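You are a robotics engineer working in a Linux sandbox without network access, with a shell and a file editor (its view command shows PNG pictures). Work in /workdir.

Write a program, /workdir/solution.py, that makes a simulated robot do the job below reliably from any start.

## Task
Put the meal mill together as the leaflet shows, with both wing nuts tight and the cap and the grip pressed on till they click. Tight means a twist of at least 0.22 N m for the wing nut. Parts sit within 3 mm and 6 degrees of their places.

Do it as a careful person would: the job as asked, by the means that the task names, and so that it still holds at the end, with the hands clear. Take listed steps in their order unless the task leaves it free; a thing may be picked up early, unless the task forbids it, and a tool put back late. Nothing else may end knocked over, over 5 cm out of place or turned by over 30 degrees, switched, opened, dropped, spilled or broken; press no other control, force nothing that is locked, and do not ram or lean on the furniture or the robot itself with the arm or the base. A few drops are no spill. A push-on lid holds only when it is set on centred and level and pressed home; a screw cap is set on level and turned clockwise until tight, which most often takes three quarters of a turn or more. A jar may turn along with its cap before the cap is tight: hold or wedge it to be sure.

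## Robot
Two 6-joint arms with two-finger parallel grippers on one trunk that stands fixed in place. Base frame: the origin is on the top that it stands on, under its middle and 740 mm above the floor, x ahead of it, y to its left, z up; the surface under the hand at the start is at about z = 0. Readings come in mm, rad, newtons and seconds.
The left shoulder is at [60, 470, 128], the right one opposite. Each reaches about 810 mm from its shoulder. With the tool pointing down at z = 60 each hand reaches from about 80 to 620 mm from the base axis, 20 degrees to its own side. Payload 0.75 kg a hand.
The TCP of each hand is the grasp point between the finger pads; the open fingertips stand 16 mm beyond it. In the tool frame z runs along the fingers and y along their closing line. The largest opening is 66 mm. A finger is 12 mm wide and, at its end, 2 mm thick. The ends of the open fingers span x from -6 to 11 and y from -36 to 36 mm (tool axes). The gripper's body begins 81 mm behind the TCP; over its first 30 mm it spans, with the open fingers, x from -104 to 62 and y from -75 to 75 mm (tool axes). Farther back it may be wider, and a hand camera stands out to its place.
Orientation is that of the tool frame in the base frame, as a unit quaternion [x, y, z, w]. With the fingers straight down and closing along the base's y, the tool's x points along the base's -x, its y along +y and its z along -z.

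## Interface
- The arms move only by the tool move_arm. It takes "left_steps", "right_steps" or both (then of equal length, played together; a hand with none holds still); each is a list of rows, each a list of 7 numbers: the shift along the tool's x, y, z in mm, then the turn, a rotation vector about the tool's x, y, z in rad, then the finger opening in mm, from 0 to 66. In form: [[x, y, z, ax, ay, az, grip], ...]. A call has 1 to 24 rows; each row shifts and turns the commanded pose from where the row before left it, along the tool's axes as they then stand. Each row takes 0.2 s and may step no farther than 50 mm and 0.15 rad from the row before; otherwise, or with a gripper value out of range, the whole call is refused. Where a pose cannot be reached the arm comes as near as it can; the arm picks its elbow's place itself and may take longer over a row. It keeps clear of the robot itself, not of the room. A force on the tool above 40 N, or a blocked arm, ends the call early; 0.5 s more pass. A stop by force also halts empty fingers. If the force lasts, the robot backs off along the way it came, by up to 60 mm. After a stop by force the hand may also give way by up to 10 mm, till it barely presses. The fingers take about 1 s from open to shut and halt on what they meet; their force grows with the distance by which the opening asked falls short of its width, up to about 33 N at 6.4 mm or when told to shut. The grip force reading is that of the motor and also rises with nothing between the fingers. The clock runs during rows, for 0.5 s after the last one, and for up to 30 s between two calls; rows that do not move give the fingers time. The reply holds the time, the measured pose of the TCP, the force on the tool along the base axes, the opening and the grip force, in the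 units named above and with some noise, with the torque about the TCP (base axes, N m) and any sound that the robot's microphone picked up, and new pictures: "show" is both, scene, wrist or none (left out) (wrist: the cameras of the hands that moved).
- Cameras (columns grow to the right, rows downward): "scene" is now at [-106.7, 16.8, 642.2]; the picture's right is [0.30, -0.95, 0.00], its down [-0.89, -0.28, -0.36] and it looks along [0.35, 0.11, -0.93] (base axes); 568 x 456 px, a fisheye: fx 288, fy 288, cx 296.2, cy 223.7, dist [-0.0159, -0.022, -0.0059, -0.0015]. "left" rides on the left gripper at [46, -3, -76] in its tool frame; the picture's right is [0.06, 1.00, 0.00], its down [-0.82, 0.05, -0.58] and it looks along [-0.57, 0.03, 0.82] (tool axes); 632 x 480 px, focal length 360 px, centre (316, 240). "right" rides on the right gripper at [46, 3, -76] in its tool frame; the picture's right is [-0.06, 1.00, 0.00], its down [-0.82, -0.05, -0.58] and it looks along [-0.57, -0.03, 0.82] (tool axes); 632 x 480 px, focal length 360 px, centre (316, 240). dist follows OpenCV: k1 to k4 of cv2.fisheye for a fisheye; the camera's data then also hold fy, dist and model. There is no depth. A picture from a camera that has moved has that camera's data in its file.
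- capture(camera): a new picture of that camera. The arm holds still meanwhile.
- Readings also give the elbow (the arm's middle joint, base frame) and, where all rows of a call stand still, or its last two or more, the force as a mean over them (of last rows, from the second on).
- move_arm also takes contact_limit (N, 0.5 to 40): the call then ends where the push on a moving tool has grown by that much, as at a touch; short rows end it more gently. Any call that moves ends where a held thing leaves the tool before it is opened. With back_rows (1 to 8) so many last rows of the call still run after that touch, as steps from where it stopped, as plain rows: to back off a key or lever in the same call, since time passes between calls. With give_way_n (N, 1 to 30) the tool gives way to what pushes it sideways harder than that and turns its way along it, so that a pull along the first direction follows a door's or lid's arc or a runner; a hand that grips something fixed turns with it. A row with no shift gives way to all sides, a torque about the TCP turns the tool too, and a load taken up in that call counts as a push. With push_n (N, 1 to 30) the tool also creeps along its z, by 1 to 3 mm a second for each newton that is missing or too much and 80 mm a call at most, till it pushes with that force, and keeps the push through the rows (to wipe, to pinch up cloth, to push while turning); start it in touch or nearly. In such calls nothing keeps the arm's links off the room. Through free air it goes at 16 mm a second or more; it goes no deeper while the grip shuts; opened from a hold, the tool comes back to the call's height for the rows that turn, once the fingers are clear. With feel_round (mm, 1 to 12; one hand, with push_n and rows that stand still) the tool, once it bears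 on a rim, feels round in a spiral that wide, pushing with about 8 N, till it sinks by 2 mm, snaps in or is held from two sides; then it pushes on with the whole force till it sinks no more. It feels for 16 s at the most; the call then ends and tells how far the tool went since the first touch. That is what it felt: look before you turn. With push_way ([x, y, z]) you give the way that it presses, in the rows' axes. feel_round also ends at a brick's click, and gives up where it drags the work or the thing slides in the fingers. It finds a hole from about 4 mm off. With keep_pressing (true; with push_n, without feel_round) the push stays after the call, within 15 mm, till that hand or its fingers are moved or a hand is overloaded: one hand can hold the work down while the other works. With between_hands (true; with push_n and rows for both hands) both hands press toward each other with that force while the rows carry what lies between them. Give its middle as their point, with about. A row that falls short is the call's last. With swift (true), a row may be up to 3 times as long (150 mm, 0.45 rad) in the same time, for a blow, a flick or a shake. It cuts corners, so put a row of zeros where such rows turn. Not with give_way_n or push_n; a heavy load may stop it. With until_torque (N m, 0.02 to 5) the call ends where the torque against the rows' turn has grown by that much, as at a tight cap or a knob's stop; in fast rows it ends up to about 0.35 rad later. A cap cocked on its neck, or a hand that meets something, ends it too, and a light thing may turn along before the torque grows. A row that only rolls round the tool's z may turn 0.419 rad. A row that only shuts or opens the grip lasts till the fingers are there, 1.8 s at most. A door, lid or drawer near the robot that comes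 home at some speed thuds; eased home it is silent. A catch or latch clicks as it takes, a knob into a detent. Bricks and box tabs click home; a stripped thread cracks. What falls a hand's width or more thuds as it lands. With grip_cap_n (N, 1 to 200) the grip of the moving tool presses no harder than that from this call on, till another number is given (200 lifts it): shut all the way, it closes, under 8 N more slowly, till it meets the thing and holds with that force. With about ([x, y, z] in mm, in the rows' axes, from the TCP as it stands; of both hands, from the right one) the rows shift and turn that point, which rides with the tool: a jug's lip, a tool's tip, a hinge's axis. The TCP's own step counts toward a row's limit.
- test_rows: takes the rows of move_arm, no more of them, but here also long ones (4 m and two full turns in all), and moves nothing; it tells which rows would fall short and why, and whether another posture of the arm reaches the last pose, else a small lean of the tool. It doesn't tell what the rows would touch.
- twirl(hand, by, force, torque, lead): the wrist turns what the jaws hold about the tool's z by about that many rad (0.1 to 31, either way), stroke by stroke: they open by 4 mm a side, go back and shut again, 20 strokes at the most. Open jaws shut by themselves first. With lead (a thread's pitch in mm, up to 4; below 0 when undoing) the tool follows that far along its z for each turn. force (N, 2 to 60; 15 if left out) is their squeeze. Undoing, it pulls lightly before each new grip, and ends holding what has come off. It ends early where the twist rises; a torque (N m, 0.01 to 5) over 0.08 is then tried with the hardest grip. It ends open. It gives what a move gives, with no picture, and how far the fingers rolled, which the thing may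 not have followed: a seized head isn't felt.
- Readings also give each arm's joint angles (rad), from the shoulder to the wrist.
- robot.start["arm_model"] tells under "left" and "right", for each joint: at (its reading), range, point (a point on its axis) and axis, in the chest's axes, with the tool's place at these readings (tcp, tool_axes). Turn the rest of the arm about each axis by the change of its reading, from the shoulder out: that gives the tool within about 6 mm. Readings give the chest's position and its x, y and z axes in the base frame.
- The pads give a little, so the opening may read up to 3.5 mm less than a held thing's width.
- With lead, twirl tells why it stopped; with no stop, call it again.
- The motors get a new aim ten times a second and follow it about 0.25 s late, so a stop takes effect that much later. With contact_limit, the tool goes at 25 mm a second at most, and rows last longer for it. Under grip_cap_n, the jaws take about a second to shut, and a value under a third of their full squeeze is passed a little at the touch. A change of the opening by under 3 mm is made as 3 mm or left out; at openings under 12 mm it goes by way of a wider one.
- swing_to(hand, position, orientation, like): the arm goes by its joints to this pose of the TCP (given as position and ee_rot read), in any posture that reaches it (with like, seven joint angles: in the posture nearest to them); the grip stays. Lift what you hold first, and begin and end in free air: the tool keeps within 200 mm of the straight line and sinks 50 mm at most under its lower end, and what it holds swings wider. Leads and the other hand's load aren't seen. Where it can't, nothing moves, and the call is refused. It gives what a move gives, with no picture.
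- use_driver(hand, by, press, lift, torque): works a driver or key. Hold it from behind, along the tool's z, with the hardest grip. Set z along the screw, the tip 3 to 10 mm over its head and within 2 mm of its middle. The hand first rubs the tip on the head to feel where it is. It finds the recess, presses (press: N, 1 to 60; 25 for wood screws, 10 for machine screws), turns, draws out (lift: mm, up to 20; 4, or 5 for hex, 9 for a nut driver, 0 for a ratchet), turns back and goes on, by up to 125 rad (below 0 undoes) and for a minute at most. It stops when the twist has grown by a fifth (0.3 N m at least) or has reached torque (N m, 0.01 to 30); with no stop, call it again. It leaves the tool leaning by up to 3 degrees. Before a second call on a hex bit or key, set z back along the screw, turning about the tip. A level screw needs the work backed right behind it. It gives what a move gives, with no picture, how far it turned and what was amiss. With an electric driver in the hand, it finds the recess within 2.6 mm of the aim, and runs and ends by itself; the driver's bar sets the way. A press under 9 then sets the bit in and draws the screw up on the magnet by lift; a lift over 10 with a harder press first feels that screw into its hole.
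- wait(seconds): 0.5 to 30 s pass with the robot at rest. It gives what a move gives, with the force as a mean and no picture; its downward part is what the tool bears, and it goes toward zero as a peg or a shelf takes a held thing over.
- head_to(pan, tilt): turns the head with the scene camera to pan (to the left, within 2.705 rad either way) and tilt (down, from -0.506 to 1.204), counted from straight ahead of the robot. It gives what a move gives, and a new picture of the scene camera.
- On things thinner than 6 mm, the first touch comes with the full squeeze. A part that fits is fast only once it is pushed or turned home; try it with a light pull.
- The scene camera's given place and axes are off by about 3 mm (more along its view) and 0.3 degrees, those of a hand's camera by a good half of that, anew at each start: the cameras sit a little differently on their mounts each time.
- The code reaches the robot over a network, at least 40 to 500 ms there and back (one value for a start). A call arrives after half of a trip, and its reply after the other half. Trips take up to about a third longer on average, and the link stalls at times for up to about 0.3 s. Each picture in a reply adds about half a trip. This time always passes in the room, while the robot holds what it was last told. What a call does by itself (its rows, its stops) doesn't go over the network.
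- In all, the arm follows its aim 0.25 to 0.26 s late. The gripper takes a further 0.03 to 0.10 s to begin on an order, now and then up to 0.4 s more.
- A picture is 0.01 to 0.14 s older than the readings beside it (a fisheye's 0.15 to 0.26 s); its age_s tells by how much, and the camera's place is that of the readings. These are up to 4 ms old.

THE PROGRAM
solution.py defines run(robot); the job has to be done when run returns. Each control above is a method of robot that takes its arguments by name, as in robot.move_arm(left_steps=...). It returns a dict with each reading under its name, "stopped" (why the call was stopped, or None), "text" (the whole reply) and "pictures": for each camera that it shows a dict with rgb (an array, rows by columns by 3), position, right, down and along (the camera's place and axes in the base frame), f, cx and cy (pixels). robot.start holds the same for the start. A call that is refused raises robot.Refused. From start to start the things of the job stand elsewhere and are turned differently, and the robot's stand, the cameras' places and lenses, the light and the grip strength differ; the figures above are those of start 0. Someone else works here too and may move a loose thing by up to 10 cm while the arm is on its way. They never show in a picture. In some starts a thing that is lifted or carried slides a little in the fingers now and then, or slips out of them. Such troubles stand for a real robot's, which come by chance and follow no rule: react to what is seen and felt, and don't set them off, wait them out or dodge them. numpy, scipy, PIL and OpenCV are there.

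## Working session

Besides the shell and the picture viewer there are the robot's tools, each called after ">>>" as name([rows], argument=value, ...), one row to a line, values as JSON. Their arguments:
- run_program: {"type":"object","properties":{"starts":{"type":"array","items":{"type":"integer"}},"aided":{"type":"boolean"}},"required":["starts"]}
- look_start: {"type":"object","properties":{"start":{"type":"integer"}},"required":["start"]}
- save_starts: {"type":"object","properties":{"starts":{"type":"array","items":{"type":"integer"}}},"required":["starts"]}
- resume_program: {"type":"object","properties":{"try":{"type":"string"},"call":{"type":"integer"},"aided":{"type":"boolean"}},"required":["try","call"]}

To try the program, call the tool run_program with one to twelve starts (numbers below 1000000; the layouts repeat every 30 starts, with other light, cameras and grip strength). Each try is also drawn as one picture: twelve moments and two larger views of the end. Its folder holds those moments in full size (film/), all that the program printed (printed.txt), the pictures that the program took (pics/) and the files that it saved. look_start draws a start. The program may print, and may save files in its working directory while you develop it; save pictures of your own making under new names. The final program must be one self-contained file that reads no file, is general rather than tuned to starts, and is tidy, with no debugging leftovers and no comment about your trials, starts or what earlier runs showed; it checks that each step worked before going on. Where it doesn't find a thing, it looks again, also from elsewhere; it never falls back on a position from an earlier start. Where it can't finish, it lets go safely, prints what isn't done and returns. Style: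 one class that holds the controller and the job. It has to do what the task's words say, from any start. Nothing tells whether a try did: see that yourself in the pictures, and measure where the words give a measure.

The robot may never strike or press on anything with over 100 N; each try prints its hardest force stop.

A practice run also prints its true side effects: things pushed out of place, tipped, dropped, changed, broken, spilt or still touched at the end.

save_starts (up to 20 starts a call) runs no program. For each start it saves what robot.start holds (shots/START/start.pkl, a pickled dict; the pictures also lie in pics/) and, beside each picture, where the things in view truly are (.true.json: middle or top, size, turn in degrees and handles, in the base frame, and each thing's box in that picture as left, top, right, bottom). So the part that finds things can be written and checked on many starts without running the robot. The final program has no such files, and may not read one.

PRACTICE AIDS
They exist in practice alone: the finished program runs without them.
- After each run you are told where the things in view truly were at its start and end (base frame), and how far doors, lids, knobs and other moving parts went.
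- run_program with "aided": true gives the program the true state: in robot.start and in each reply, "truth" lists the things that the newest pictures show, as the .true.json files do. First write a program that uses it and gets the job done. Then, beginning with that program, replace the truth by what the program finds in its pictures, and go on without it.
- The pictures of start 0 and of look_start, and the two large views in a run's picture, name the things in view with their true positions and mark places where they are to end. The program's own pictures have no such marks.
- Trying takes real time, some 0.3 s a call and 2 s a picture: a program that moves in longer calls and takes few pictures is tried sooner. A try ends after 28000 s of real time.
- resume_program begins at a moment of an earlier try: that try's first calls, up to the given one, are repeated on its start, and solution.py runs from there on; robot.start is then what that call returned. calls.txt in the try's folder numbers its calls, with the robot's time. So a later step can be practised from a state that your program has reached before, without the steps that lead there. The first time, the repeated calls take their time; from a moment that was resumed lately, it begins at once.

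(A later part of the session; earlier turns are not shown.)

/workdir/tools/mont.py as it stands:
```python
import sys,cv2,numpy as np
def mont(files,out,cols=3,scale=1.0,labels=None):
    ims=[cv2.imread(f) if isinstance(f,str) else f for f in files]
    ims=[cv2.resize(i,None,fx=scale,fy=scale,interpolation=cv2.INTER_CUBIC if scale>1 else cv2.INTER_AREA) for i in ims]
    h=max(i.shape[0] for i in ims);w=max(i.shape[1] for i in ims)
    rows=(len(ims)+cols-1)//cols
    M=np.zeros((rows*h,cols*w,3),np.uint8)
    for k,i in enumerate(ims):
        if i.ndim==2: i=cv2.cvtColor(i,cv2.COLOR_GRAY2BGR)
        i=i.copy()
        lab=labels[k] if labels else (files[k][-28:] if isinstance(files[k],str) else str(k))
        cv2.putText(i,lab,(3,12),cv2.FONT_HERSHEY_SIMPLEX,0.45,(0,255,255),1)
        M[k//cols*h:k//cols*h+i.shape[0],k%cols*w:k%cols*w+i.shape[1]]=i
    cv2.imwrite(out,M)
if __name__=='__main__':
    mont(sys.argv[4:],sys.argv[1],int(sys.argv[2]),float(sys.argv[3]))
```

View /workdir/view/a.png

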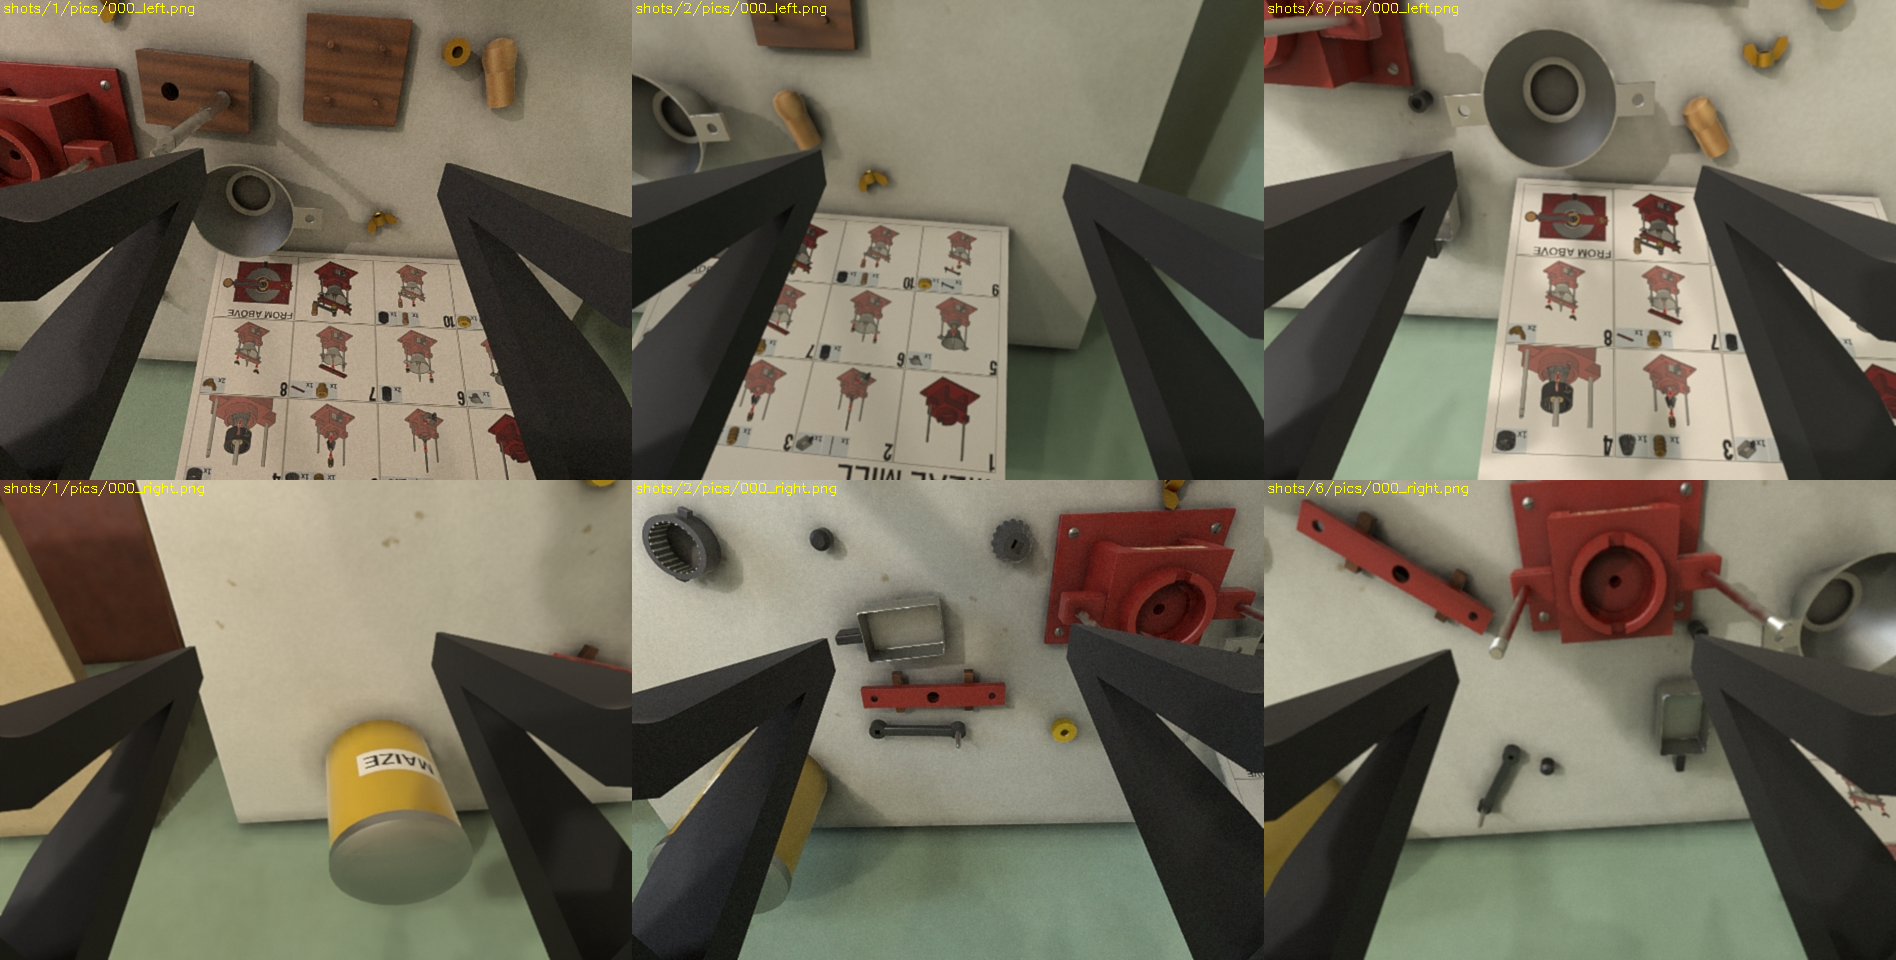

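```bash
cd /workdir; cat > lib0.py <<'E'
import numpy as np, cv2, pickle, os, time
from scipy.spatial.transform import Rotation as Rot
np.set_printoptions(precision=2,suppress=True,linewidth=200)
def down(yaw=0,pitch=0):
    R=np.diag([-1.,1,-1])
    return Rot.from_euler('z',yaw,degrees=True).as_matrix()@Rot.from_euler('y',-pitch,degrees=True).as_matrix()@R
class B:
    def __init__(s,robot):
        s.r=robot; s.last=robot.start; s.cmd={}; s.grip={}; s.log=[]
        for h in('left','right'):
            s.cmd[h]=s.pose(h); s.grip[h]=66
    def pose(s,h):
        return np.array(s.last[h+'_position'],float),Rot.from_quat(s.last[h+'_ee_rot']).as_matrix()
    def go(s,h,p,R=None,grip=None,step=30,show=None,hold=0,**kw):
        p0,R0=s.cmd[h]; p=np.array(p,float)
        if R is None:R=R0
        if grip is not None:s.grip[h]=grip
        rv=Rot.from_matrix(R0.T@R).as_rotvec()
        n=int(max(1,np.ceil(np.linalg.norm(p-p0)/step),np.ceil(np.linalg.norm(rv)/0.14)))
        rows=[];Rc=R0
        for i in range(n):
            rows.append([*(Rc.T@(p-p0)/n),*(rv/n),s.grip[h]]); Rc=Rc@Rot.from_rotvec(rv/n).as_matrix()
        rows+= [[0]*6+[s.grip[h]]]*hold
        rows=[[float(v) for v in r] for r in rows]
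        while rows:
            c,rows=rows[:24],rows[24:]
            a=dict(kw)
            if show and not rows:a['show']=show
            s.last=s.r.move_arm(**{h+'_steps':c},**a)
            if s.last['stopped']: print('STOP',s.last['stopped']); break
        s.cmd[h]=(p,R)
        q,Q=s.pose(h)
        print(h,'t',s.last['clock'],'cmd',p,'err',q-p,'rot',np.degrees(Rot.from_matrix(Q@R.T).as_rotvec()),'F',s.last[h+'_wrist_force'],'op',s.last[h+'_opening'])
        s.log.append(s.last)
        return s.last
E
cat > solution.py <<'E'
import sys,os
print(os.getcwd(),os.listdir('.'))
sys.path.insert(0,'/workdir')
from lib0 import *
def run(robot):
    print(robot.start.keys(), dir(robot))
    print(robot.start.get('truth'))
    b=B(robot)
    r=b.go('left',[330,350,300],down(0,25),show='both')
    print(r['text']); print(r.get('truth'))
    for y in (430,350,270):
        for x,z in ((455,240),(420,170),(400,110)):
            b.go('left',[x,y,z],down(0,20),show='wrist')
    b.go('left',[330,350,300],down(0,0),show='wrist')
E
```

```text
(no output)
```

>>> run_program(starts=[2], aided=true)

```text
start 2: the program ran to its end; ended at 16 s after 11 calls; force stops 0; side effects: none; picture: runs/004_start2/film.png
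truly, at the start (base frame, mm): meal pan middle [374.0, -295.0, 17.0], turned 5.0 degrees; mill shaft middle [153.0, 100.0, 104.0], turned -91.0 degrees; cone burr middle [289.0, -160.0, 17.0], turned 64.0 degrees; ring burr middle [281.0, -493.0, 14.0], turned -116.0 degrees; feed worm middle [178.0, -109.0, 16.0], turned -47.0 degrees; hopper middle [381.0, 141.0, 33.0], turned 96.0 degrees; spacer middle [156.0, 371.0, 10.0], turned 125.0 degrees; spacer middle [148.0, -46.0, 10.0], turned 133.0 degrees; bridge middle [460.0, -250.0, 17.0], turned -90.0 degrees; bush middle [483.0, 75.0, 11.0], turned 11.0 degrees; setting ring middle [526.0, -74.0, 7.0], turned 142.0 degrees; crank middle [520.0, -275.0, 23.0], turned 87.0 degrees; wing nut middle [243.0, -10.0, 8.0], turned 158.0 degrees; wing nut middle [446.0, 353.0, 8.0], turned 113.0 degrees; crank grip middle [375.0, 278.0, 15.0], turned 19.0 degrees; shaft cap middle [279.0, -353.0, 10.0], turned 19.0 degrees
truly, at the end (base frame, mm): meal pan middle [374.0, -295.0, 17.0], turned 5.0 degrees; mill shaft middle [153.0, 100.0, 104.0], turned -91.0 degrees; cone burr middle [289.0, -160.0, 17.0], turned 64.0 degrees; ring burr middle [281.0, -493.0, 14.0], turned -116.0 degrees; feed worm middle [178.0, -109.0, 16.0], turned -47.0 degrees; hopper middle [381.0, 141.0, 33.0], turned 96.0 degrees; spacer middle [156.0, 371.0, 10.0], turned 125.0 degrees; spacer middle [148.0, -46.0, 10.0], turned 133.0 degrees; bridge middle [460.0, -250.0, 17.0], turned -90.0 degrees; bush middle [483.0, 75.0, 11.0], turned 11.0 degrees; setting ring middle [526.0, -74.0, 7.0], turned 142.0 degrees; crank middle [520.0, -275.0, 23.0], turned 87.0 degrees; wing nut middle [243.0, -10.0, 8.0], turned 158.0 degrees; wing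 nut middle [446.0, 353.0, 8.0], turned 113.0 degrees; crank grip middle [375.0, 278.0, 15.0], turned 19.0 degrees; shaft cap middle [279.0, -353.0, 10.0], turned 19.0 degrees
name': 'hopper', 'centre': [381.0, 141.0, 33.0], 'size': [176.0, 116.0, 66.0], 'yaw': 96.0, 'tilt': 0, 'foot_top_z': [0.0, 66.0]}, {'name': 'spacer', 'centre': [156.0, 371.0, 10.0], 'size': [18.0, 18.0, 20.0], 'yaw': 125.0, 'tilt': 0, 'foot_top_z': [0.0, 20.0]}, {'name': 'spacer', 'centre': [148.0, -46.0, 10.0], 'size': [18.0, 18.0, 20.0], 'yaw': 133.0, 'tilt': 0, 'foot_top_z': [0.0, 20.0]}, {'name': 'bridge', 'centre': [460.0, -250.0, 17.0], 'size': [180.0, 28.0, 10.0], 'yaw': -90.0, 'tilt': 0, 'foot_top_z': [12.0, 22.0]}, {'name': 'bush', 'centre': [483.0, 75.0, 11.0], 'size': [24.0, 24.0, 22.0], 'yaw': 11.0, 'tilt': 0, 'foot_top_z': [0.0, 22.0]}, {'name': 'setting ring', 'centre': [526.0, -74.0, 7.0], 'size': [32.0, 32.0, 14.0], 'yaw': 142.0, 'tilt': 0, 'foot_top_z': [0.0, 14.0]}, {'name': 'crank', 'centre': [520.0, -275.0, 23.0], 'size': [133.0, 24.0, 45.0], 'yaw': 87.0, 'tilt': 0, 'foot_top_z': [0.0, 45.0]}, {'name': 'wing nut', 'centre': [243.0, -10.0, 8.0], 'size': [38.0, 16.0, 21.0], 'yaw': 158.0, 'tilt': 90, 'foot_top_z': [0.0, 16.0]}, {'name': 'wing nut', 'centre': [446.0, 353.0, 8.0], 'size': [38.0, 16.0, 21.0], 'yaw': 113.0, 'tilt': 90, 'foot_top_z': [0.0, 16.0]}, {'name': 'crank grip', 'centre': [375.0, 278.0, 15.0], 'size': [31.0, 31.0, 60.0], 'yaw': 19.0, 'tilt': 87, 'foot_top_z': [-2.0, 32.0]}, {'name': 'shaft cap', 'centre': [279.0, -353.0, 10.0], 'size': [20.0, 20.0, 20.0], 'yaw': 19.0, 'tilt': 0, 'foot_top_z': [0.0, 20.0]}]
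left t 3.4 cmd [455. 430. 240.] err [-4.1 -2.1 -2.2] rot [ 0.36  0.66 -0.05] F [-5.5, 0.0, -2.9] op 65.9
left t 4.6 cmd [420. 430. 170.] err [ 1.  -0.1 -2.4] rot [ 0.38  0.66 -0.17] F [5.7, 0.6, 1.3] op 65.9
left t 5.8 cmd [400. 430. 110.] err [0.4 0.6 1.2] rot [ 0.27  0.08 -0.19] F [3.6, 0.6, 2.5] op 65.9
left t 7.6 cmd [455. 350. 240.] err [-4.2  1.9 -3.6] rot [ 0.49  0.42 -0.15] F [-5.1, 3.5, -2.5] op 65.9
left t 8.8 cmd [420. 350. 170.] err [ 1.8  0.4 -2.3] rot [ 0.72  0.66 -0.11] F [7.2, -2.3, 0.8] op 65.9
left t 10.0 cmd [400. 350. 110.] err [1.5 1.7 2. ] rot [ 0.36 -0.04 -0.05] F [2.2, 0.4, 2.2] op 65.9
left t 11.8 cmd [455. 270. 240.] err [-2.2  1.2 -3.5] rot [ 0.87  0.3  -0.31] F [-5.4, 4.4, -2.7] op 65.9
left t 13.0 cmd [420. 270. 170.] err [ 2.4 -0.4 -5.3] rot [ 1.17  0.77 -0.03] F [7.0, -3.5, 0.7] op 65.9
left t 14.2 cmd [400. 270. 110.] err [3.  0.9 3.3] rot [ 0.47 -0.17 -0.03] F [1.9, 0.7, 2.5] op 65.9
left t 16.4 cmd [330. 350. 300.] err [-0.2 -1.5 -7.8] rot [1.03 0.57 0.  ] F [0.3, -1.5, -2.7] op 65.9
```

```bash
cd /workdir; ls -R runs/004_start2 | head -70; head -c 2500 runs/004_start2/printed.txt; echo; grep -A24 "^clock" runs/004_start2/printed.txt | cut -c1-400 | head -30; cat runs/004_start2/calls.txt | cut -c1-200
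```

```text
runs/004_start2:
calls.txt
film
film.png
pics
printed.txt
solution.py

runs/004_start2/film:
00_0s.png
01_0s.png
02_2s.png
03_2s.png
04_2s.png
05_8s.png
06_8s.png
07_13s.png
08_13s.png
09_13s.png
10_16s.png
11_16s.png

runs/004_start2/pics:
000_left.json
000_left.png
000_right.json
000_right.png
000_scene.json
000_scene.png
001_left.json
001_left.png
001_scene.json
001_scene.png
002_left.json
002_left.png
003_left.json
003_left.png
004_left.json
004_left.png
005_left.json
005_left.png
007_left.json
007_left.png
008_left.json
008_left.png
009_left.json
009_left.png
010_left.json
010_left.png
012_left.json
012_left.png
013_left.json
013_left.png
/workdir/runs/004_start2 ['.link', 'solution.py', 'printed.txt', 'pics']
dict_keys(['stopped', 'text', 'clock', 'left_position', 'left_ee_rot', 'left_wrist_force', 'left_moment', 'left_opening', 'left_finger_force', 'left_joint angles', 'left_elbow', 'right_position', 'right_ee_rot', 'right_wrist_force', 'right_moment', 'right_opening', 'right_finger_force', 'right_joint angles', 'right_elbow', 'chest position', 'chest axes', 'head pan, tilt', 'truth', 'pictures', 'arm_model']) ['Refused', '__class__', '__copy__', '__deepcopy__', '__delattr__', '__dict__', '__dir__', '__doc__', '__eq__', '__firstlineno__', '__format__', '__ge__', '__getattr__', '__getattribute__', '__getstate__', '__gt__', '__hash__', '__init__', '__init_subclass__', '__le__', '__lt__', '__module__', '__ne__', '__new__', '__reduce__', '__reduce_ex__', '__repr__', '__setattr__', '__sizeof__', '__static_attributes__', '__str__', '__subclasshook__', '__weakref__', '_answer', '_n', 'start']
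[{'name': 'meal pan', 'centre': [374.0, -295.0, 17.0], 'size': [58.0, 120.0, 34.0], 'yaw': 5.0, 'tilt': 0, 'foot_top_z': [0.0, 34.0]}, {'name': 'mill shaft', 'centre': [153.0, 100.0, 104.0], 'size': [16.0, 16.0, 196.0], 'yaw': -91.0, 'tilt': 0, 'foot_top_z': [6.0, 202.0]}, {'name': 'cone burr', 'centre': [289.0, -160.0, 17.0], 'size': [41.0, 41.0, 34.0], 'yaw': 64.0, 'tilt': 0, 'foot_top_z': [0.0, 34.0]}, {'name': 'ring burr', 'centre': [281.0, -493.0, 14.0], 'size': [58.0, 72.0, 28.0], 'yaw': -116.0, 'tilt': 0, 'foot_top_z': [0.0, 28.0]}, {'name': 'feed worm', 'centre': [178.0, -109.0, 16.0], 'size': [23.0, 23.0, 32.0], 'yaw': -47.0, 'tilt': 0, 'foot_top_z': [0.0, 32.0]}, {'name': 'hopper', 'centre': [381.0, 141.0, 33.0], 'size': [176.0, 116.0, 66.0], 'yaw': 96.0, 'tilt': 0, 'foot_top_z': [0.0, 66.0]}, {'name': 'spacer', 'centre': [156.0, 371.0, 10.0], 'size': [18.0, 18.0, 20.0], 'yaw': 125.0, 'tilt': 0, 'foot_top_z': [0.0, 20.0]}, {'name': 'spacer', 'centre': [148.0, -46.0, 10.0], 'size': [18.0, 18.0, 20.0], 'yaw': 133.0, 'tilt': 0, 'foot_top_z': [0.0, 20.0]}, {'name': 'bridge', 'centre': [460.0, -250.0, 17.0], 'size': [180.0, 28.0, 10.0], 'yaw': -90.0, 'tilt': 0, 'foot_top_z': [12.0, 22.0]}, {'name': 'bush', 'centre': [483.0, 75.0, 11.0], 'size': [24.0, 24.0, 22.0], 'yaw': 11.0, 'tilt': 0, 'foot_top_z': [0.0, 22.0]}, {'name': 'setting ring', 'centre': [526.0, -74.0, 7.0], 'size': [32.0, 32.0, 14.0], 'yaw': 142.0, 'tilt': 0, 'foot_top_z': [0.0, 14.0]}, {'name': 'crank', 'centre': [520.0, -275.0, 23.0], 's
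clock: 1.6
left_position: [330.6, 349.7, 298.3]
left_ee_rot: [0.002, 0.977, 0.004, 0.213]
left_wrist_force: [4.2, -1.3, 3.9]
left_moment: [0.03, 0.09, -0.07]
left_opening: 65.9
left_finger_force: 0.0
left_joint angles: [0.576, -0.431, 0.0, 1.819, -0.236, 1.396, 0.569]
left_elbow: [0.1, 509.0, 424.9]
right_position: [274.2, -223.8, 333.9]
right_ee_rot: [-0.002, 1.0, -0.006, -0.006]
right_wrist_force: [0.6, 0.5, 0.3]
right_moment: [-0.02, -0.03, 0.0]
right_opening: 65.9
right_finger_force: 0.1
right_joint angles: [0.853, -0.037, 0.0, 1.257, 0.002, 1.941, 0.85]
right_elbow: [91.9, -433.9, 430.0]
left joints allow a turn about the tool's z of: [3.491, -2.443]
chest position: [-0.2, 0.0, 128.1]
chest axes: [[1.0, 0.0, 0.0], [0.0, 1.0, 0.0], [0.0, 0.0, 1.0]]
head pan, tilt: [-0.119, 1.012]
[{'name': 'meal pan', 'centre': [374.0, -295.0, 17.0], 'size': [58.0, 120.0, 34.0], 'yaw': 5.0, 'tilt': 0, 'foot_top_z': [0.0, 34.0]}, {'name': 'mill shaft', 'centre': [153.0, 100.0, 104.0], 'size': [16.0, 16.0, 196.0], 'yaw': -91.0, 'tilt': 0, 'foot_top_z': [6.0, 202.0]}, {'name': 'cone burr', 'centre': [289.0, -160.0, 17.0], 'size': [41.0, 41.0, 34.0], 'yaw': 64.0, 'tilt': 0, 'foot_top_z': [0.0,
left t 3.4 cmd [455. 430. 240.] err [-4.1 -2.1 -2.2] rot [ 0.36  0.66 -0.05] F [-5.5, 0.0, -2.9] op 65.9
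left t 4.6 cmd [420. 430. 170.] err [ 1.  -0.1 -2.4] rot [ 0.38  0.66 -0.17] F [5.7, 0.6, 1.3] op 65.9
left t 5.8 cmd [400. 430. 110.] err [0.4 0.6 1.2] rot [ 0.27  0.08 -0.19] F [3.6, 0.6, 2.5] op 65.9
1 1.6 s move_arm
2 3.4 s move_arm
3 4.6 s move_arm
4 5.8 s move_arm
5 7.6 s move_arm
6 8.8 s move_arm
7 10.0 s move_arm
8 11.8 s move_arm
9 13.0 s move_arm
10 14.2 s move_arm
11 16.4 s move_arm
```

```bash
cd /workdir; python3 -c "
import sys; sys.path.insert(0,'tools')
from mont import *
fs=['runs/004_start2/pics/%03d_left.png'%i for i in (2,3,4,5,7,8,9,10,12)]
mont([cv2.imread(f)[::-1,::-1] for f in fs],'view/a.png',3,1.0)"
```

```text
(no output)
```

View /workdir/view/a.png

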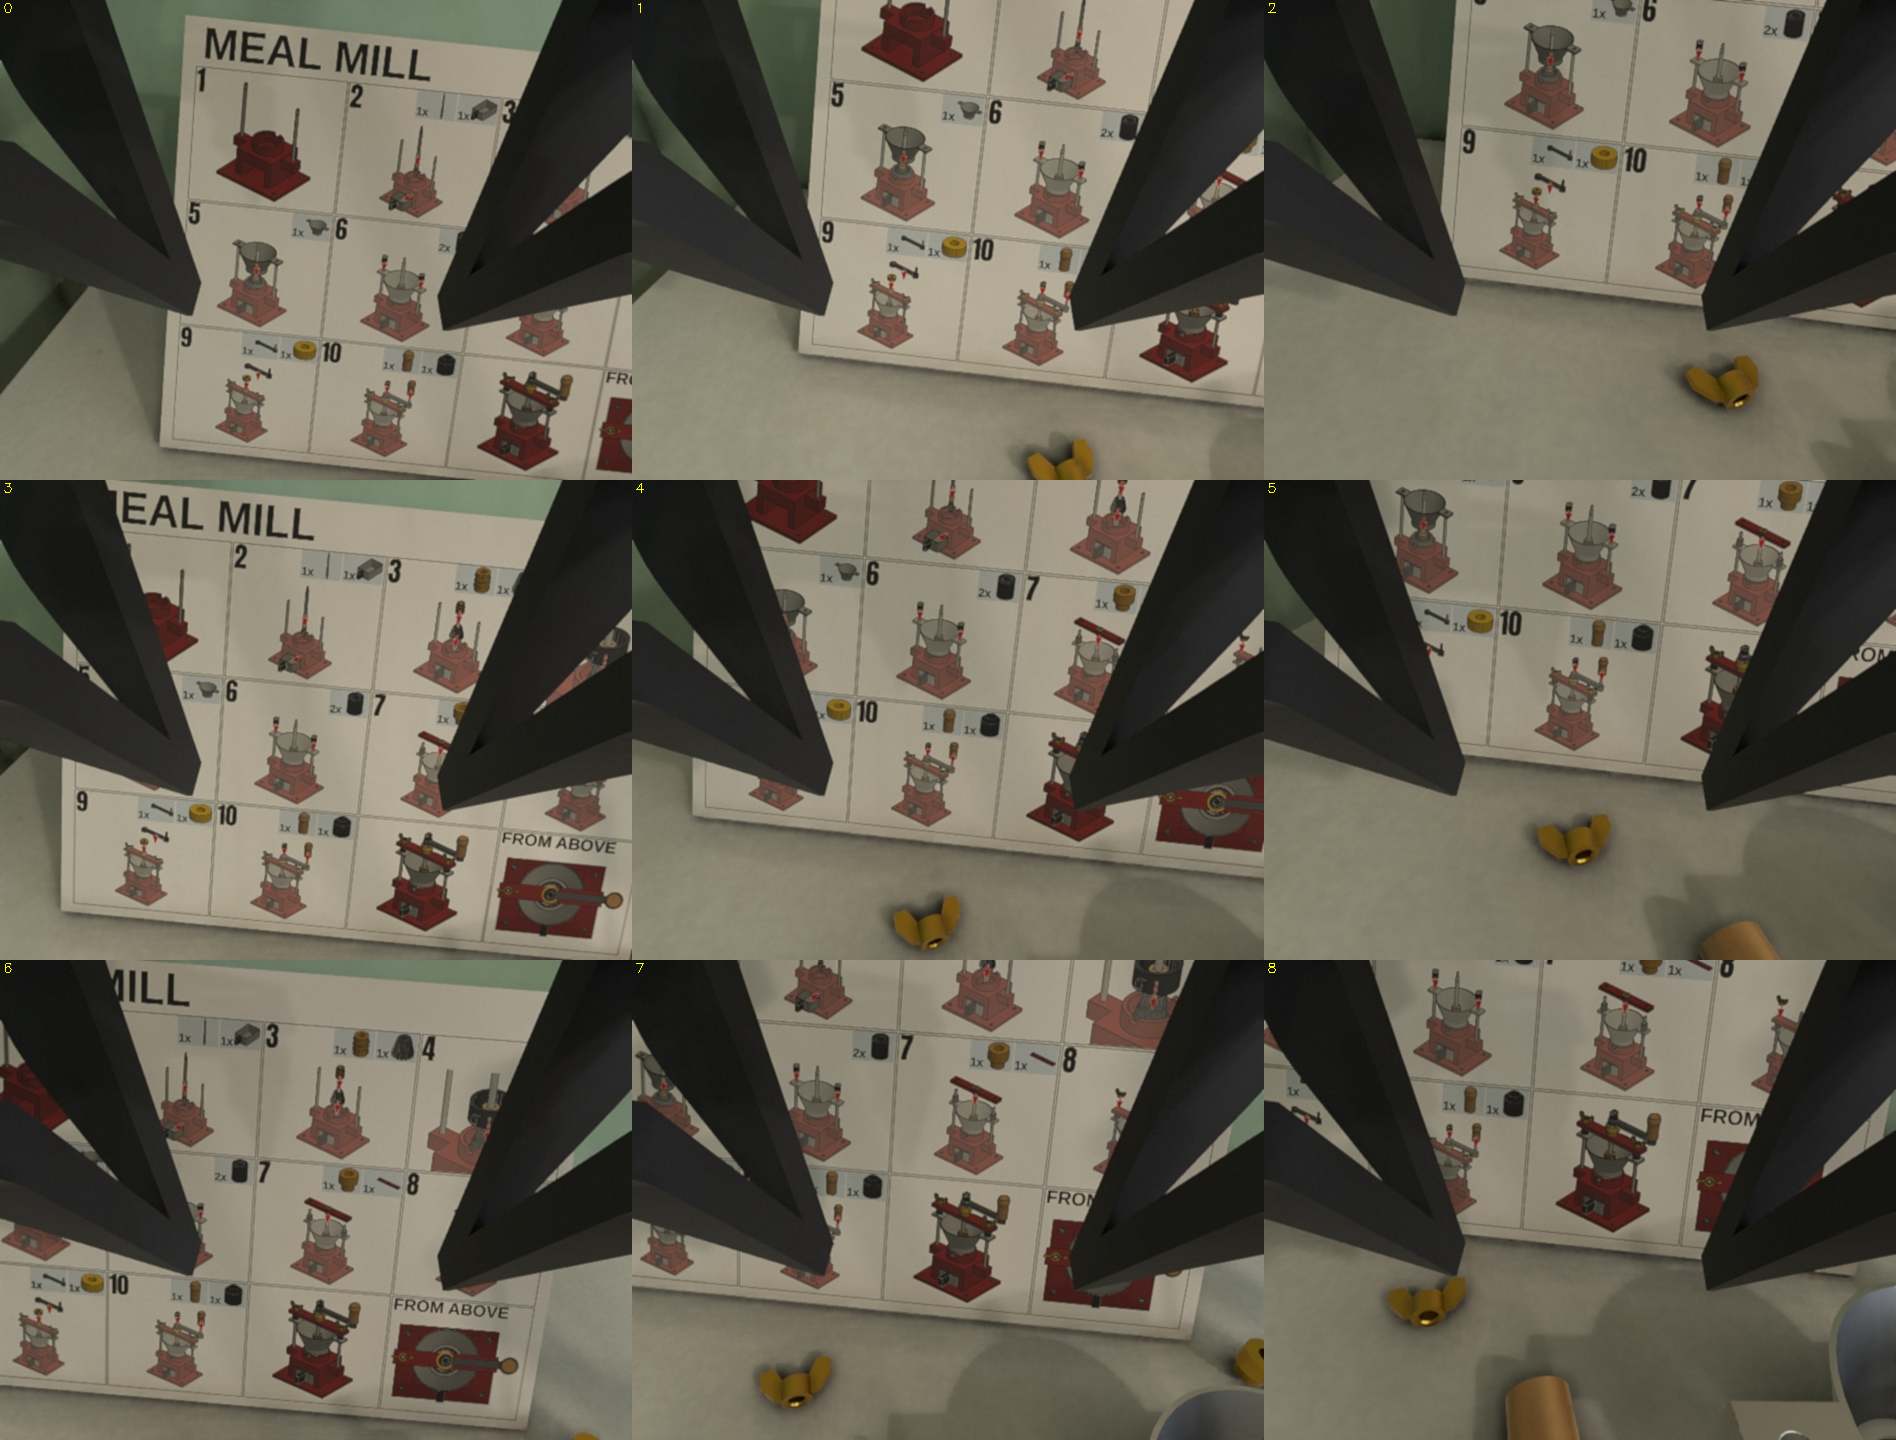

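View /workdir/runs/004_start2/film.png

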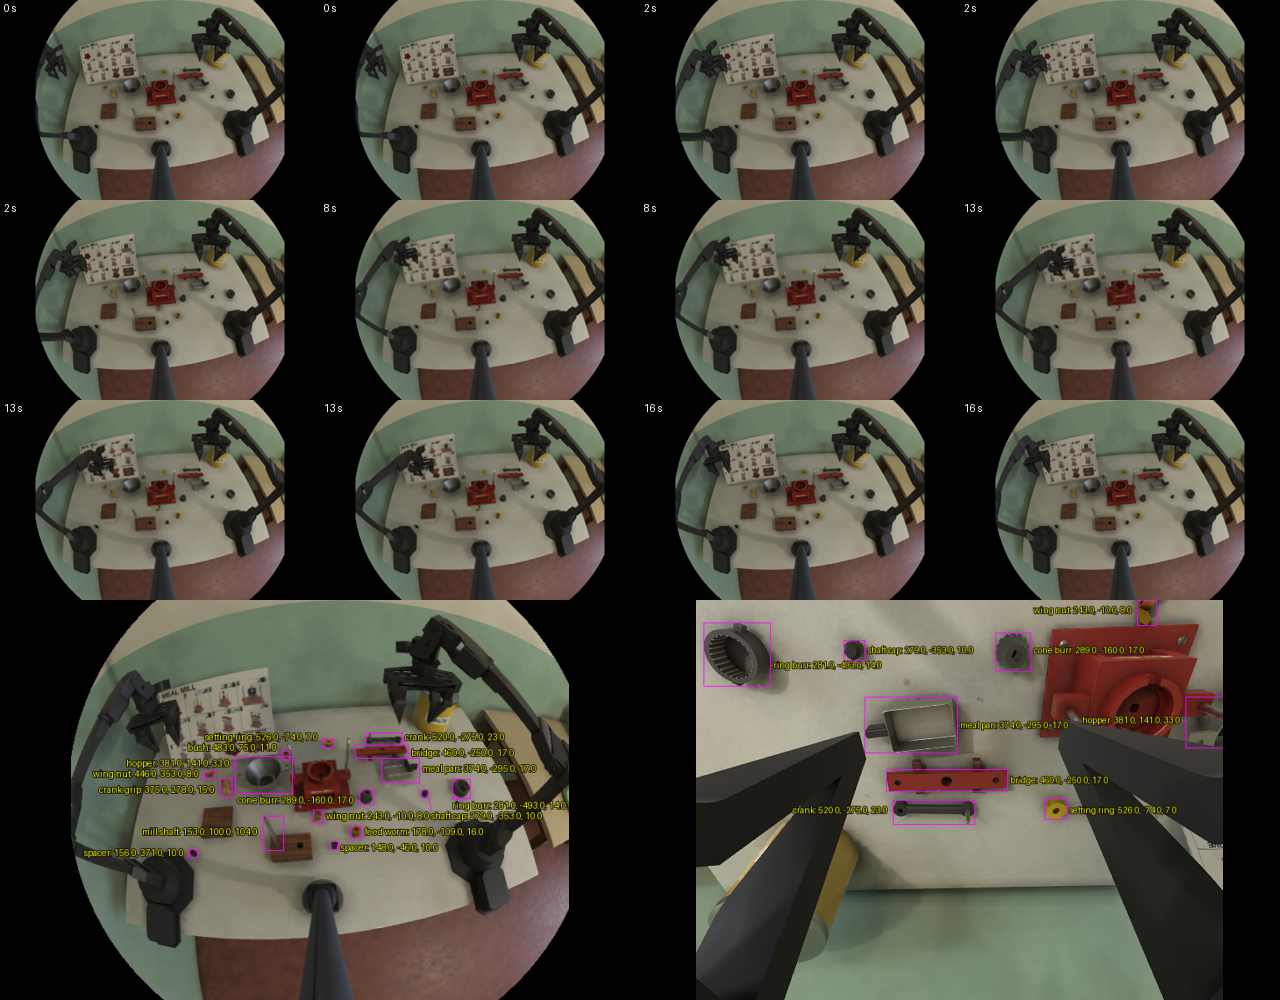

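```bash
cd /workdir; cat > tools/crop.py <<'E'
import sys,cv2,numpy as np
sys.path.insert(0,'/workdir/tools')
from mont import mont
def crop(f,x,y,w,h,s=4,flip=True,gain=1.0):
    im=cv2.imread(f) if isinstance(f,str) else f
    if flip: im=im[::-1,::-1]
    c=im[max(y,0):y+h,max(x,0):x+w].astype(np.float32)
    c=255*(c/255)**(1/gain)
    return cv2.resize(c,None,fx=s,fy=s,interpolation=cv2.INTER_LANCZOS4).clip(0,255).astype(np.uint8)
E
python3 -c "
import sys; sys.path.insert(0,'tools')
from crop import *
P='runs/004_start2/pics/%03d_left.png'
mont([crop(P%5,220,60,160,150,4,gain=1.4),crop(P%9,260,60,160,150,4,gain=1.4),crop(P%9,400,70,160,150,4,gain=1.4),crop(P%12,290,0,160,150,4,gain=1.4),crop(P%12,270,130,160,150,4,gain=1.4),crop(P%4,190,120,160,150,4,gain=1.4)],'view/a.png',3,1.0)"
```

```text
(no output)
```

View /workdir/view/a.png

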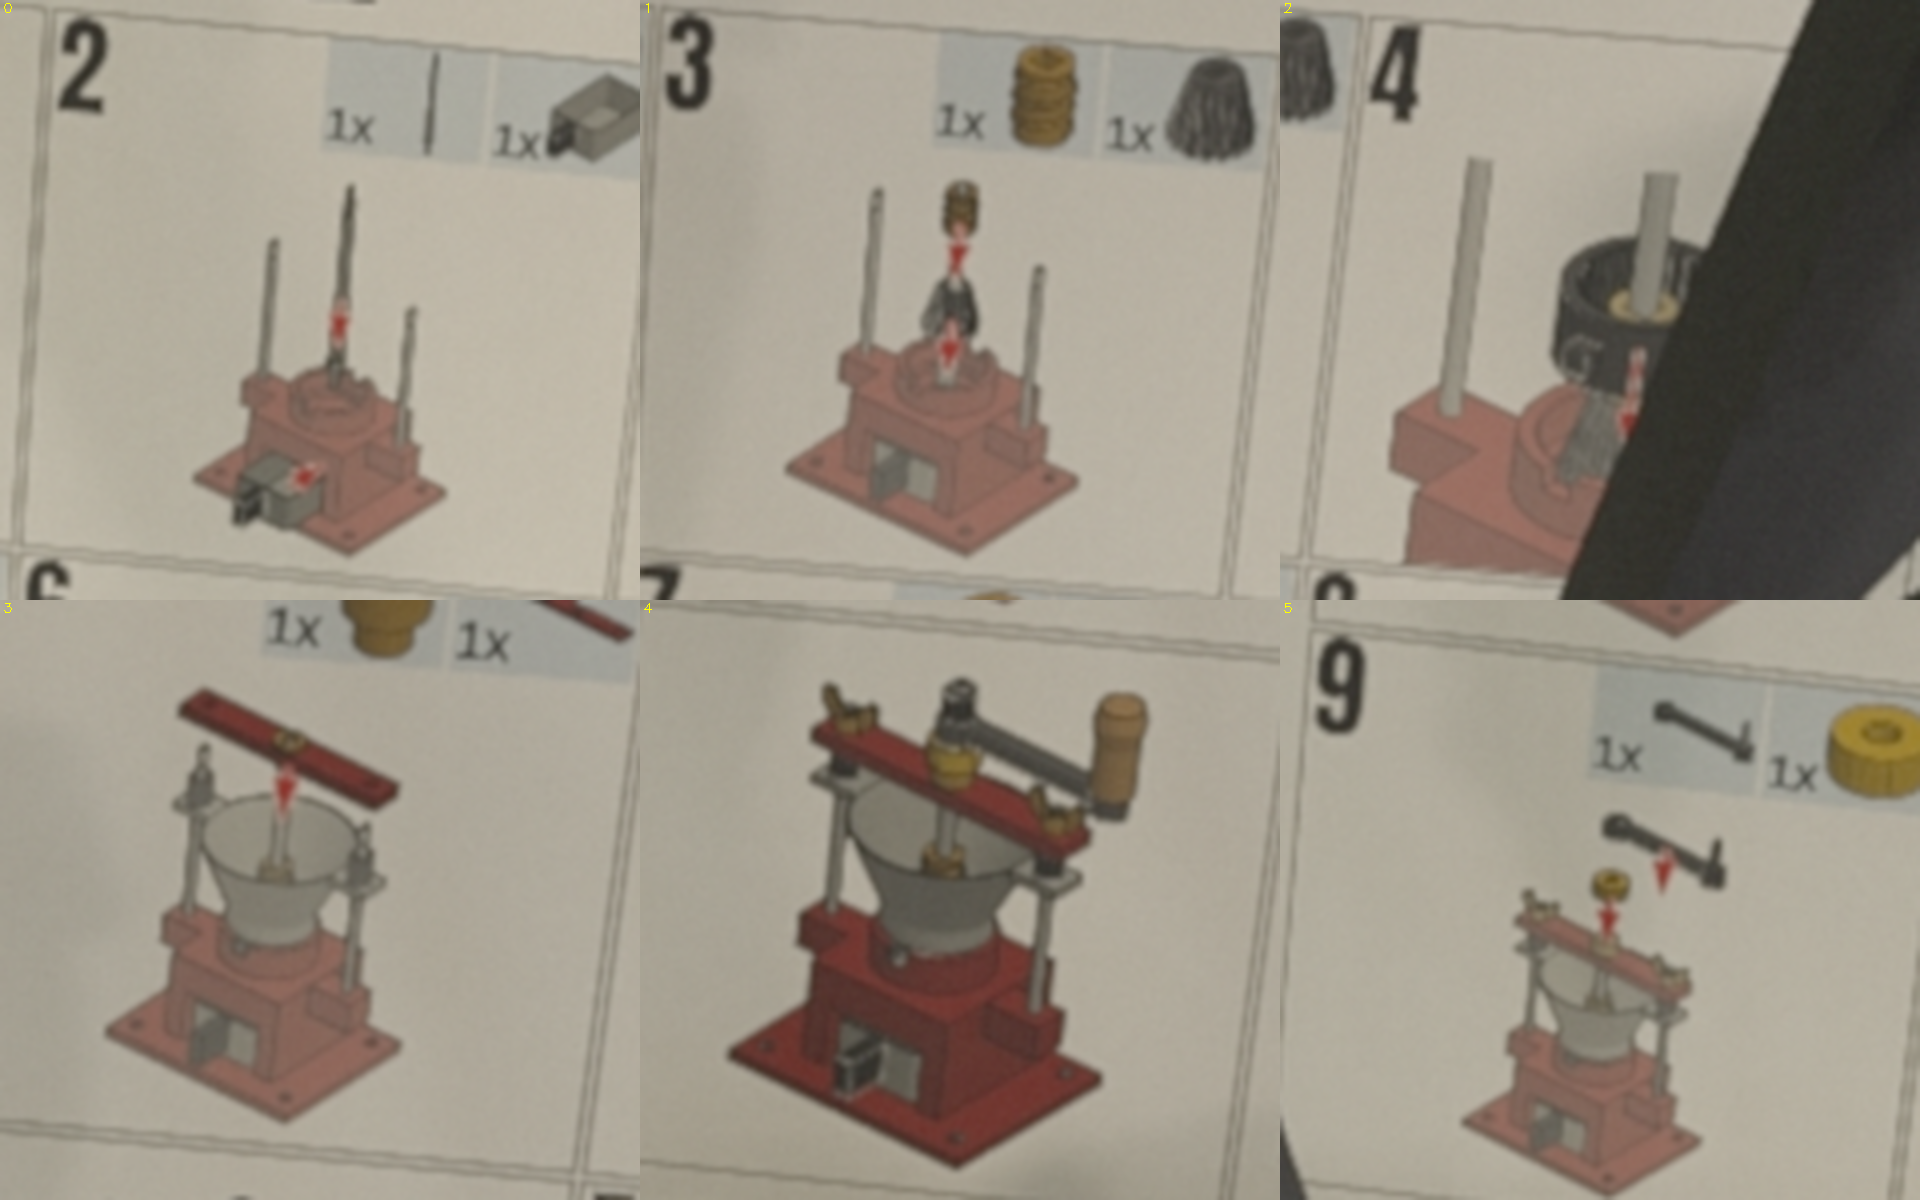

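```bash
cd /workdir; cat >> lib0.py <<'E'
def camview(h,target,dist,yaw,elev):
    "tool pose whose camera looks at target from dist, heading yaw, elevation elev"
    R=down(yaw,55-elev)
    c=np.array([46,-3 if h=='left' else 3,-76.]); a=np.array([-0.57,0.03 if h=='left' else -0.03,0.82])
    return np.array(target)-R@(c+a*dist),R
def dump(b,name='log.pkl'):
    pickle.dump([b.r.start]+b.log,open(name,'wb'))
E
cat > solution.py <<'E'
import sys,os
sys.path.insert(0,'/workdir')
from lib0 import *
def run(robot):
    b=B(robot)
    def see(h,t,views,up=200):
        for d,yaw,el in views:
            p,R=camview(h,t,d,yaw,el)
            if np.linalg.norm(p[:2]-b.cmd[h][0][:2])>90:
                b.go(h,[*b.cmd[h][0][:2],up]); b.go(h,[*p[:2],up],R)
            b.go(h,p,R,show='wrist',hold=1)
    V=lambda y,d=130:[(d,y,85),(d,y,55),(d+10,y,35)]
    see('right',(281,-493,14),V(0,140),140)
    see('right',(279,-353,10),V(20,120),140)
    see('right',(374,-295,17),V(20,160),140)
    see('right',(460,-250,17),V(10,170)[:2],140)
    see('right',(520,-275,17),V(10,150),140)
    see('right',(289,-160,17),V(50,130),140)
    see('right',(178,-109,16),V(70,125),140)
    b.go('right',[200,-250,300],down(50))
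    see('left',(156,371,10),V(-50,120)[:2],140)
    see('left',(375,278,15),V(-30,130),140)
    see('left',(446,353,8),V(-30,120)[:2],140)
    see('left',(255,300,15),V(-30,150),140)
    for z in (190,130,70):
        see('left',(153,100,z),[(135,-75,35)],250)
    see('left',(153,100,195),[(125,-75,55),(125,-75,70)],250)
    b.go('left',[250,250,300],down(-50))
    dump(b)
E
```

```text
(no output)
```

>>> run_program(starts=[2])

```text
start 2: the program ran to its end; ended at 96 s after 61 calls; force stops 2, the hardest at 60 N; side effects: none; picture: runs/005_start2/film.png
truly, at the start (base frame, mm): meal pan middle [374.0, -295.0, 17.0], turned 5.0 degrees; mill shaft middle [153.0, 100.0, 104.0], turned -91.0 degrees; cone burr middle [289.0, -160.0, 17.0], turned 64.0 degrees; ring burr middle [281.0, -493.0, 14.0], turned -116.0 degrees; feed worm middle [178.0, -109.0, 16.0], turned -47.0 degrees; hopper middle [381.0, 141.0, 33.0], turned 96.0 degrees; spacer middle [156.0, 371.0, 10.0], turned 125.0 degrees; spacer middle [148.0, -46.0, 10.0], turned 133.0 degrees; bridge middle [460.0, -250.0, 17.0], turned -90.0 degrees; bush middle [483.0, 75.0, 11.0], turned 11.0 degrees; setting ring middle [526.0, -74.0, 7.0], turned 142.0 degrees; crank middle [520.0, -275.0, 23.0], turned 87.0 degrees; wing nut middle [243.0, -10.0, 8.0], turned 158.0 degrees; wing nut middle [446.0, 353.0, 8.0], turned 113.0 degrees; crank grip middle [375.0, 278.0, 15.0], turned 19.0 degrees; shaft cap middle [279.0, -353.0, 10.0], turned 19.0 degrees
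truly, at the end (base frame, mm): meal pan middle [374.0, -295.0, 17.0], turned 5.0 degrees; mill shaft middle [153.0, 100.0, 104.0], turned -91.0 degrees; cone burr middle [289.0, -160.0, 17.0], turned 64.0 degrees; ring burr middle [281.0, -493.0, 14.0], turned -116.0 degrees; feed worm middle [178.0, -109.0, 16.0], turned -47.0 degrees; hopper middle [380.0, 150.0, 46.0], turned 92.0 degrees; spacer middle [156.0, 371.0, 10.0], turned 125.0 degrees; spacer middle [148.0, -46.0, 10.0], turned 133.0 degrees; bridge middle [460.0, -250.0, 17.0], turned -90.0 degrees; bush middle [483.0, 75.0, 11.0], turned 11.0 degrees; setting ring middle [526.0, -74.0, 7.0], turned 142.0 degrees; crank middle [520.0, -275.0, 23.0], turned 87.0 degrees; wing nut middle [243.0, -10.0, 8.0], turned 158.0 degrees; wing nut middle [480.0, 310.0, 8.0], turned 108.0 degrees; crank grip middle [375.0, 278.0, 15.0], turned 19.0 degrees; shaft cap middle [279.0, -353.0, 10.0], turned 19.0 degrees
eft t 66.7 cmd [366.73 281.74  55.55] err [  7.57  -4.24 -32.75] rot [ 7.83  5.55 -0.34] F [1.4, -0.2, 3.2] op 65.9
left t 68.3 cmd [350.21 291.27  45.6 ] err [  8.59  -4.67 -29.6 ] rot [ 7.55  5.58 -0.72] F [5.9, -4.7, 5.7] op 65.6
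left t 69.7 cmd [335.4  299.48  39.9 ] err [ 11.1   -7.28 -21.7 ] rot [6.31 4.65 0.58] F [7.7, -6.5, 6.7] op 65.9
left t 71.1 cmd [335.4  299.48 140.  ] err [ 12.2  -10.48 -39.6 ] rot [8.36 6.96 0.64] F [0.0, 0.1, -3.2] op 65.9
left t 73.0 cmd [438.6  356.58 140.  ] err [ 11.9  -19.58 -33.4 ] rot [ 7.55  5.62 -0.5 ] F [-11.1, 4.0, 1.8] op 65.9
STOP stopped in row 5 (left hand): the force on the tool passed its limit at 60 N (the readings are from after the stop); the commanded pose is now the measured one
left t 74.5 cmd [438.6  356.58  38.6 ] err [ 12.4  -15.78  21.1 ] rot [ 5.82  2.22 -0.7 ] F [-8.9, 2.4, -0.9] op 65.9
left t 76.2 cmd [426.3  363.68  30.4 ] err [ 12.5  -15.58  19.  ] rot [ 6.58  2.87 -0.91] F [7.9, -3.2, -0.9] op 65.9
left t 77.6 cmd [426.3  363.68 140.  ] err [ 16.3  -24.08  13.7 ] rot [ 6.79  3.17 -0.33] F [0.6, -0.8, -3.2] op 65.9
left t 79.6 cmd [244.98 304.05 140.  ] err [ 21.12 -22.55  20.1 ] rot [ 6.46  1.7  -1.04] F [6.0, -4.1, 0.0] op 65.9
left t 80.9 cmd [244.98 304.05  75.45] err [ 16.02 -16.45  26.15] rot [ 6.01  1.19 -0.82] F [-0.7, -1.1, 2.7] op 65.9
left t 82.5 cmd [220.04 318.45  62.  ] err [ 15.76 -13.05  25.5 ] rot [ 6.07  1.82 -1.02] F [3.8, -2.6, 0.0] op 65.9
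left t 83.9 cmd [200.97 329.12  51.41] err [ 14.93 -11.62  28.19] rot [ 6.38  1.68 -0.93] F [4.3, -3.4, 1.2] op 65.9
left t 85.9 cmd [200.97 329.12 250.  ] err [ 19.13 -29.82  22.7 ] rot [ 6.42  1.69 -0.45] F [-1.1, 3.2, -4.0] op 65.9
left t 87.8 cmd [141.39 139.28 250.  ] err [ 17.31 -26.98   5.  ] rot [ 7.04  1.38 -0.27] F [-1.1, 5.8, -4.3] op 65.9
left t 89.0 cmd [141.39 139.28 212.02] err [ 16.71 -27.28   5.48] rot [ 7.06  1.31 -0.68] F [0.4, -5.1, 1.9] op 65.9
left t 90.2 cmd [141.39 139.28 152.02] err [ 14.81 -21.48  12.68] rot [ 6.33  1.28 -0.78] F [-0.5, -0.2, 2.5] op 65.9
left t 91.4 cmd [141.39 139.28  92.02] err [ 12.81 -15.48  13.38] rot [ 6.27  1.17 -0.85] F [-0.5, -0.8, 3.0] op 65.9
left t 93.2 cmd [145.74 124.2  221.5 ] err [ 18.16 -25.7    2.2 ] rot [ 6.94  1.32 -0.76] F [-1.2, 6.5, -3.2] op 65.9
left t 94.4 cmd [147.74 116.74 227.13] err [ 17.56 -27.64   3.17] rot [ 6.69  1.29 -0.66] F [-0.9, 8.9, -5.4] op 65.9
left t 96.4 cmd [250. 250. 300.] err [ 21.2 -42.7  12. ] rot [ 7.02  2.04 -0.77] F [3.0, -4.5, 2.4] op 65.9
```

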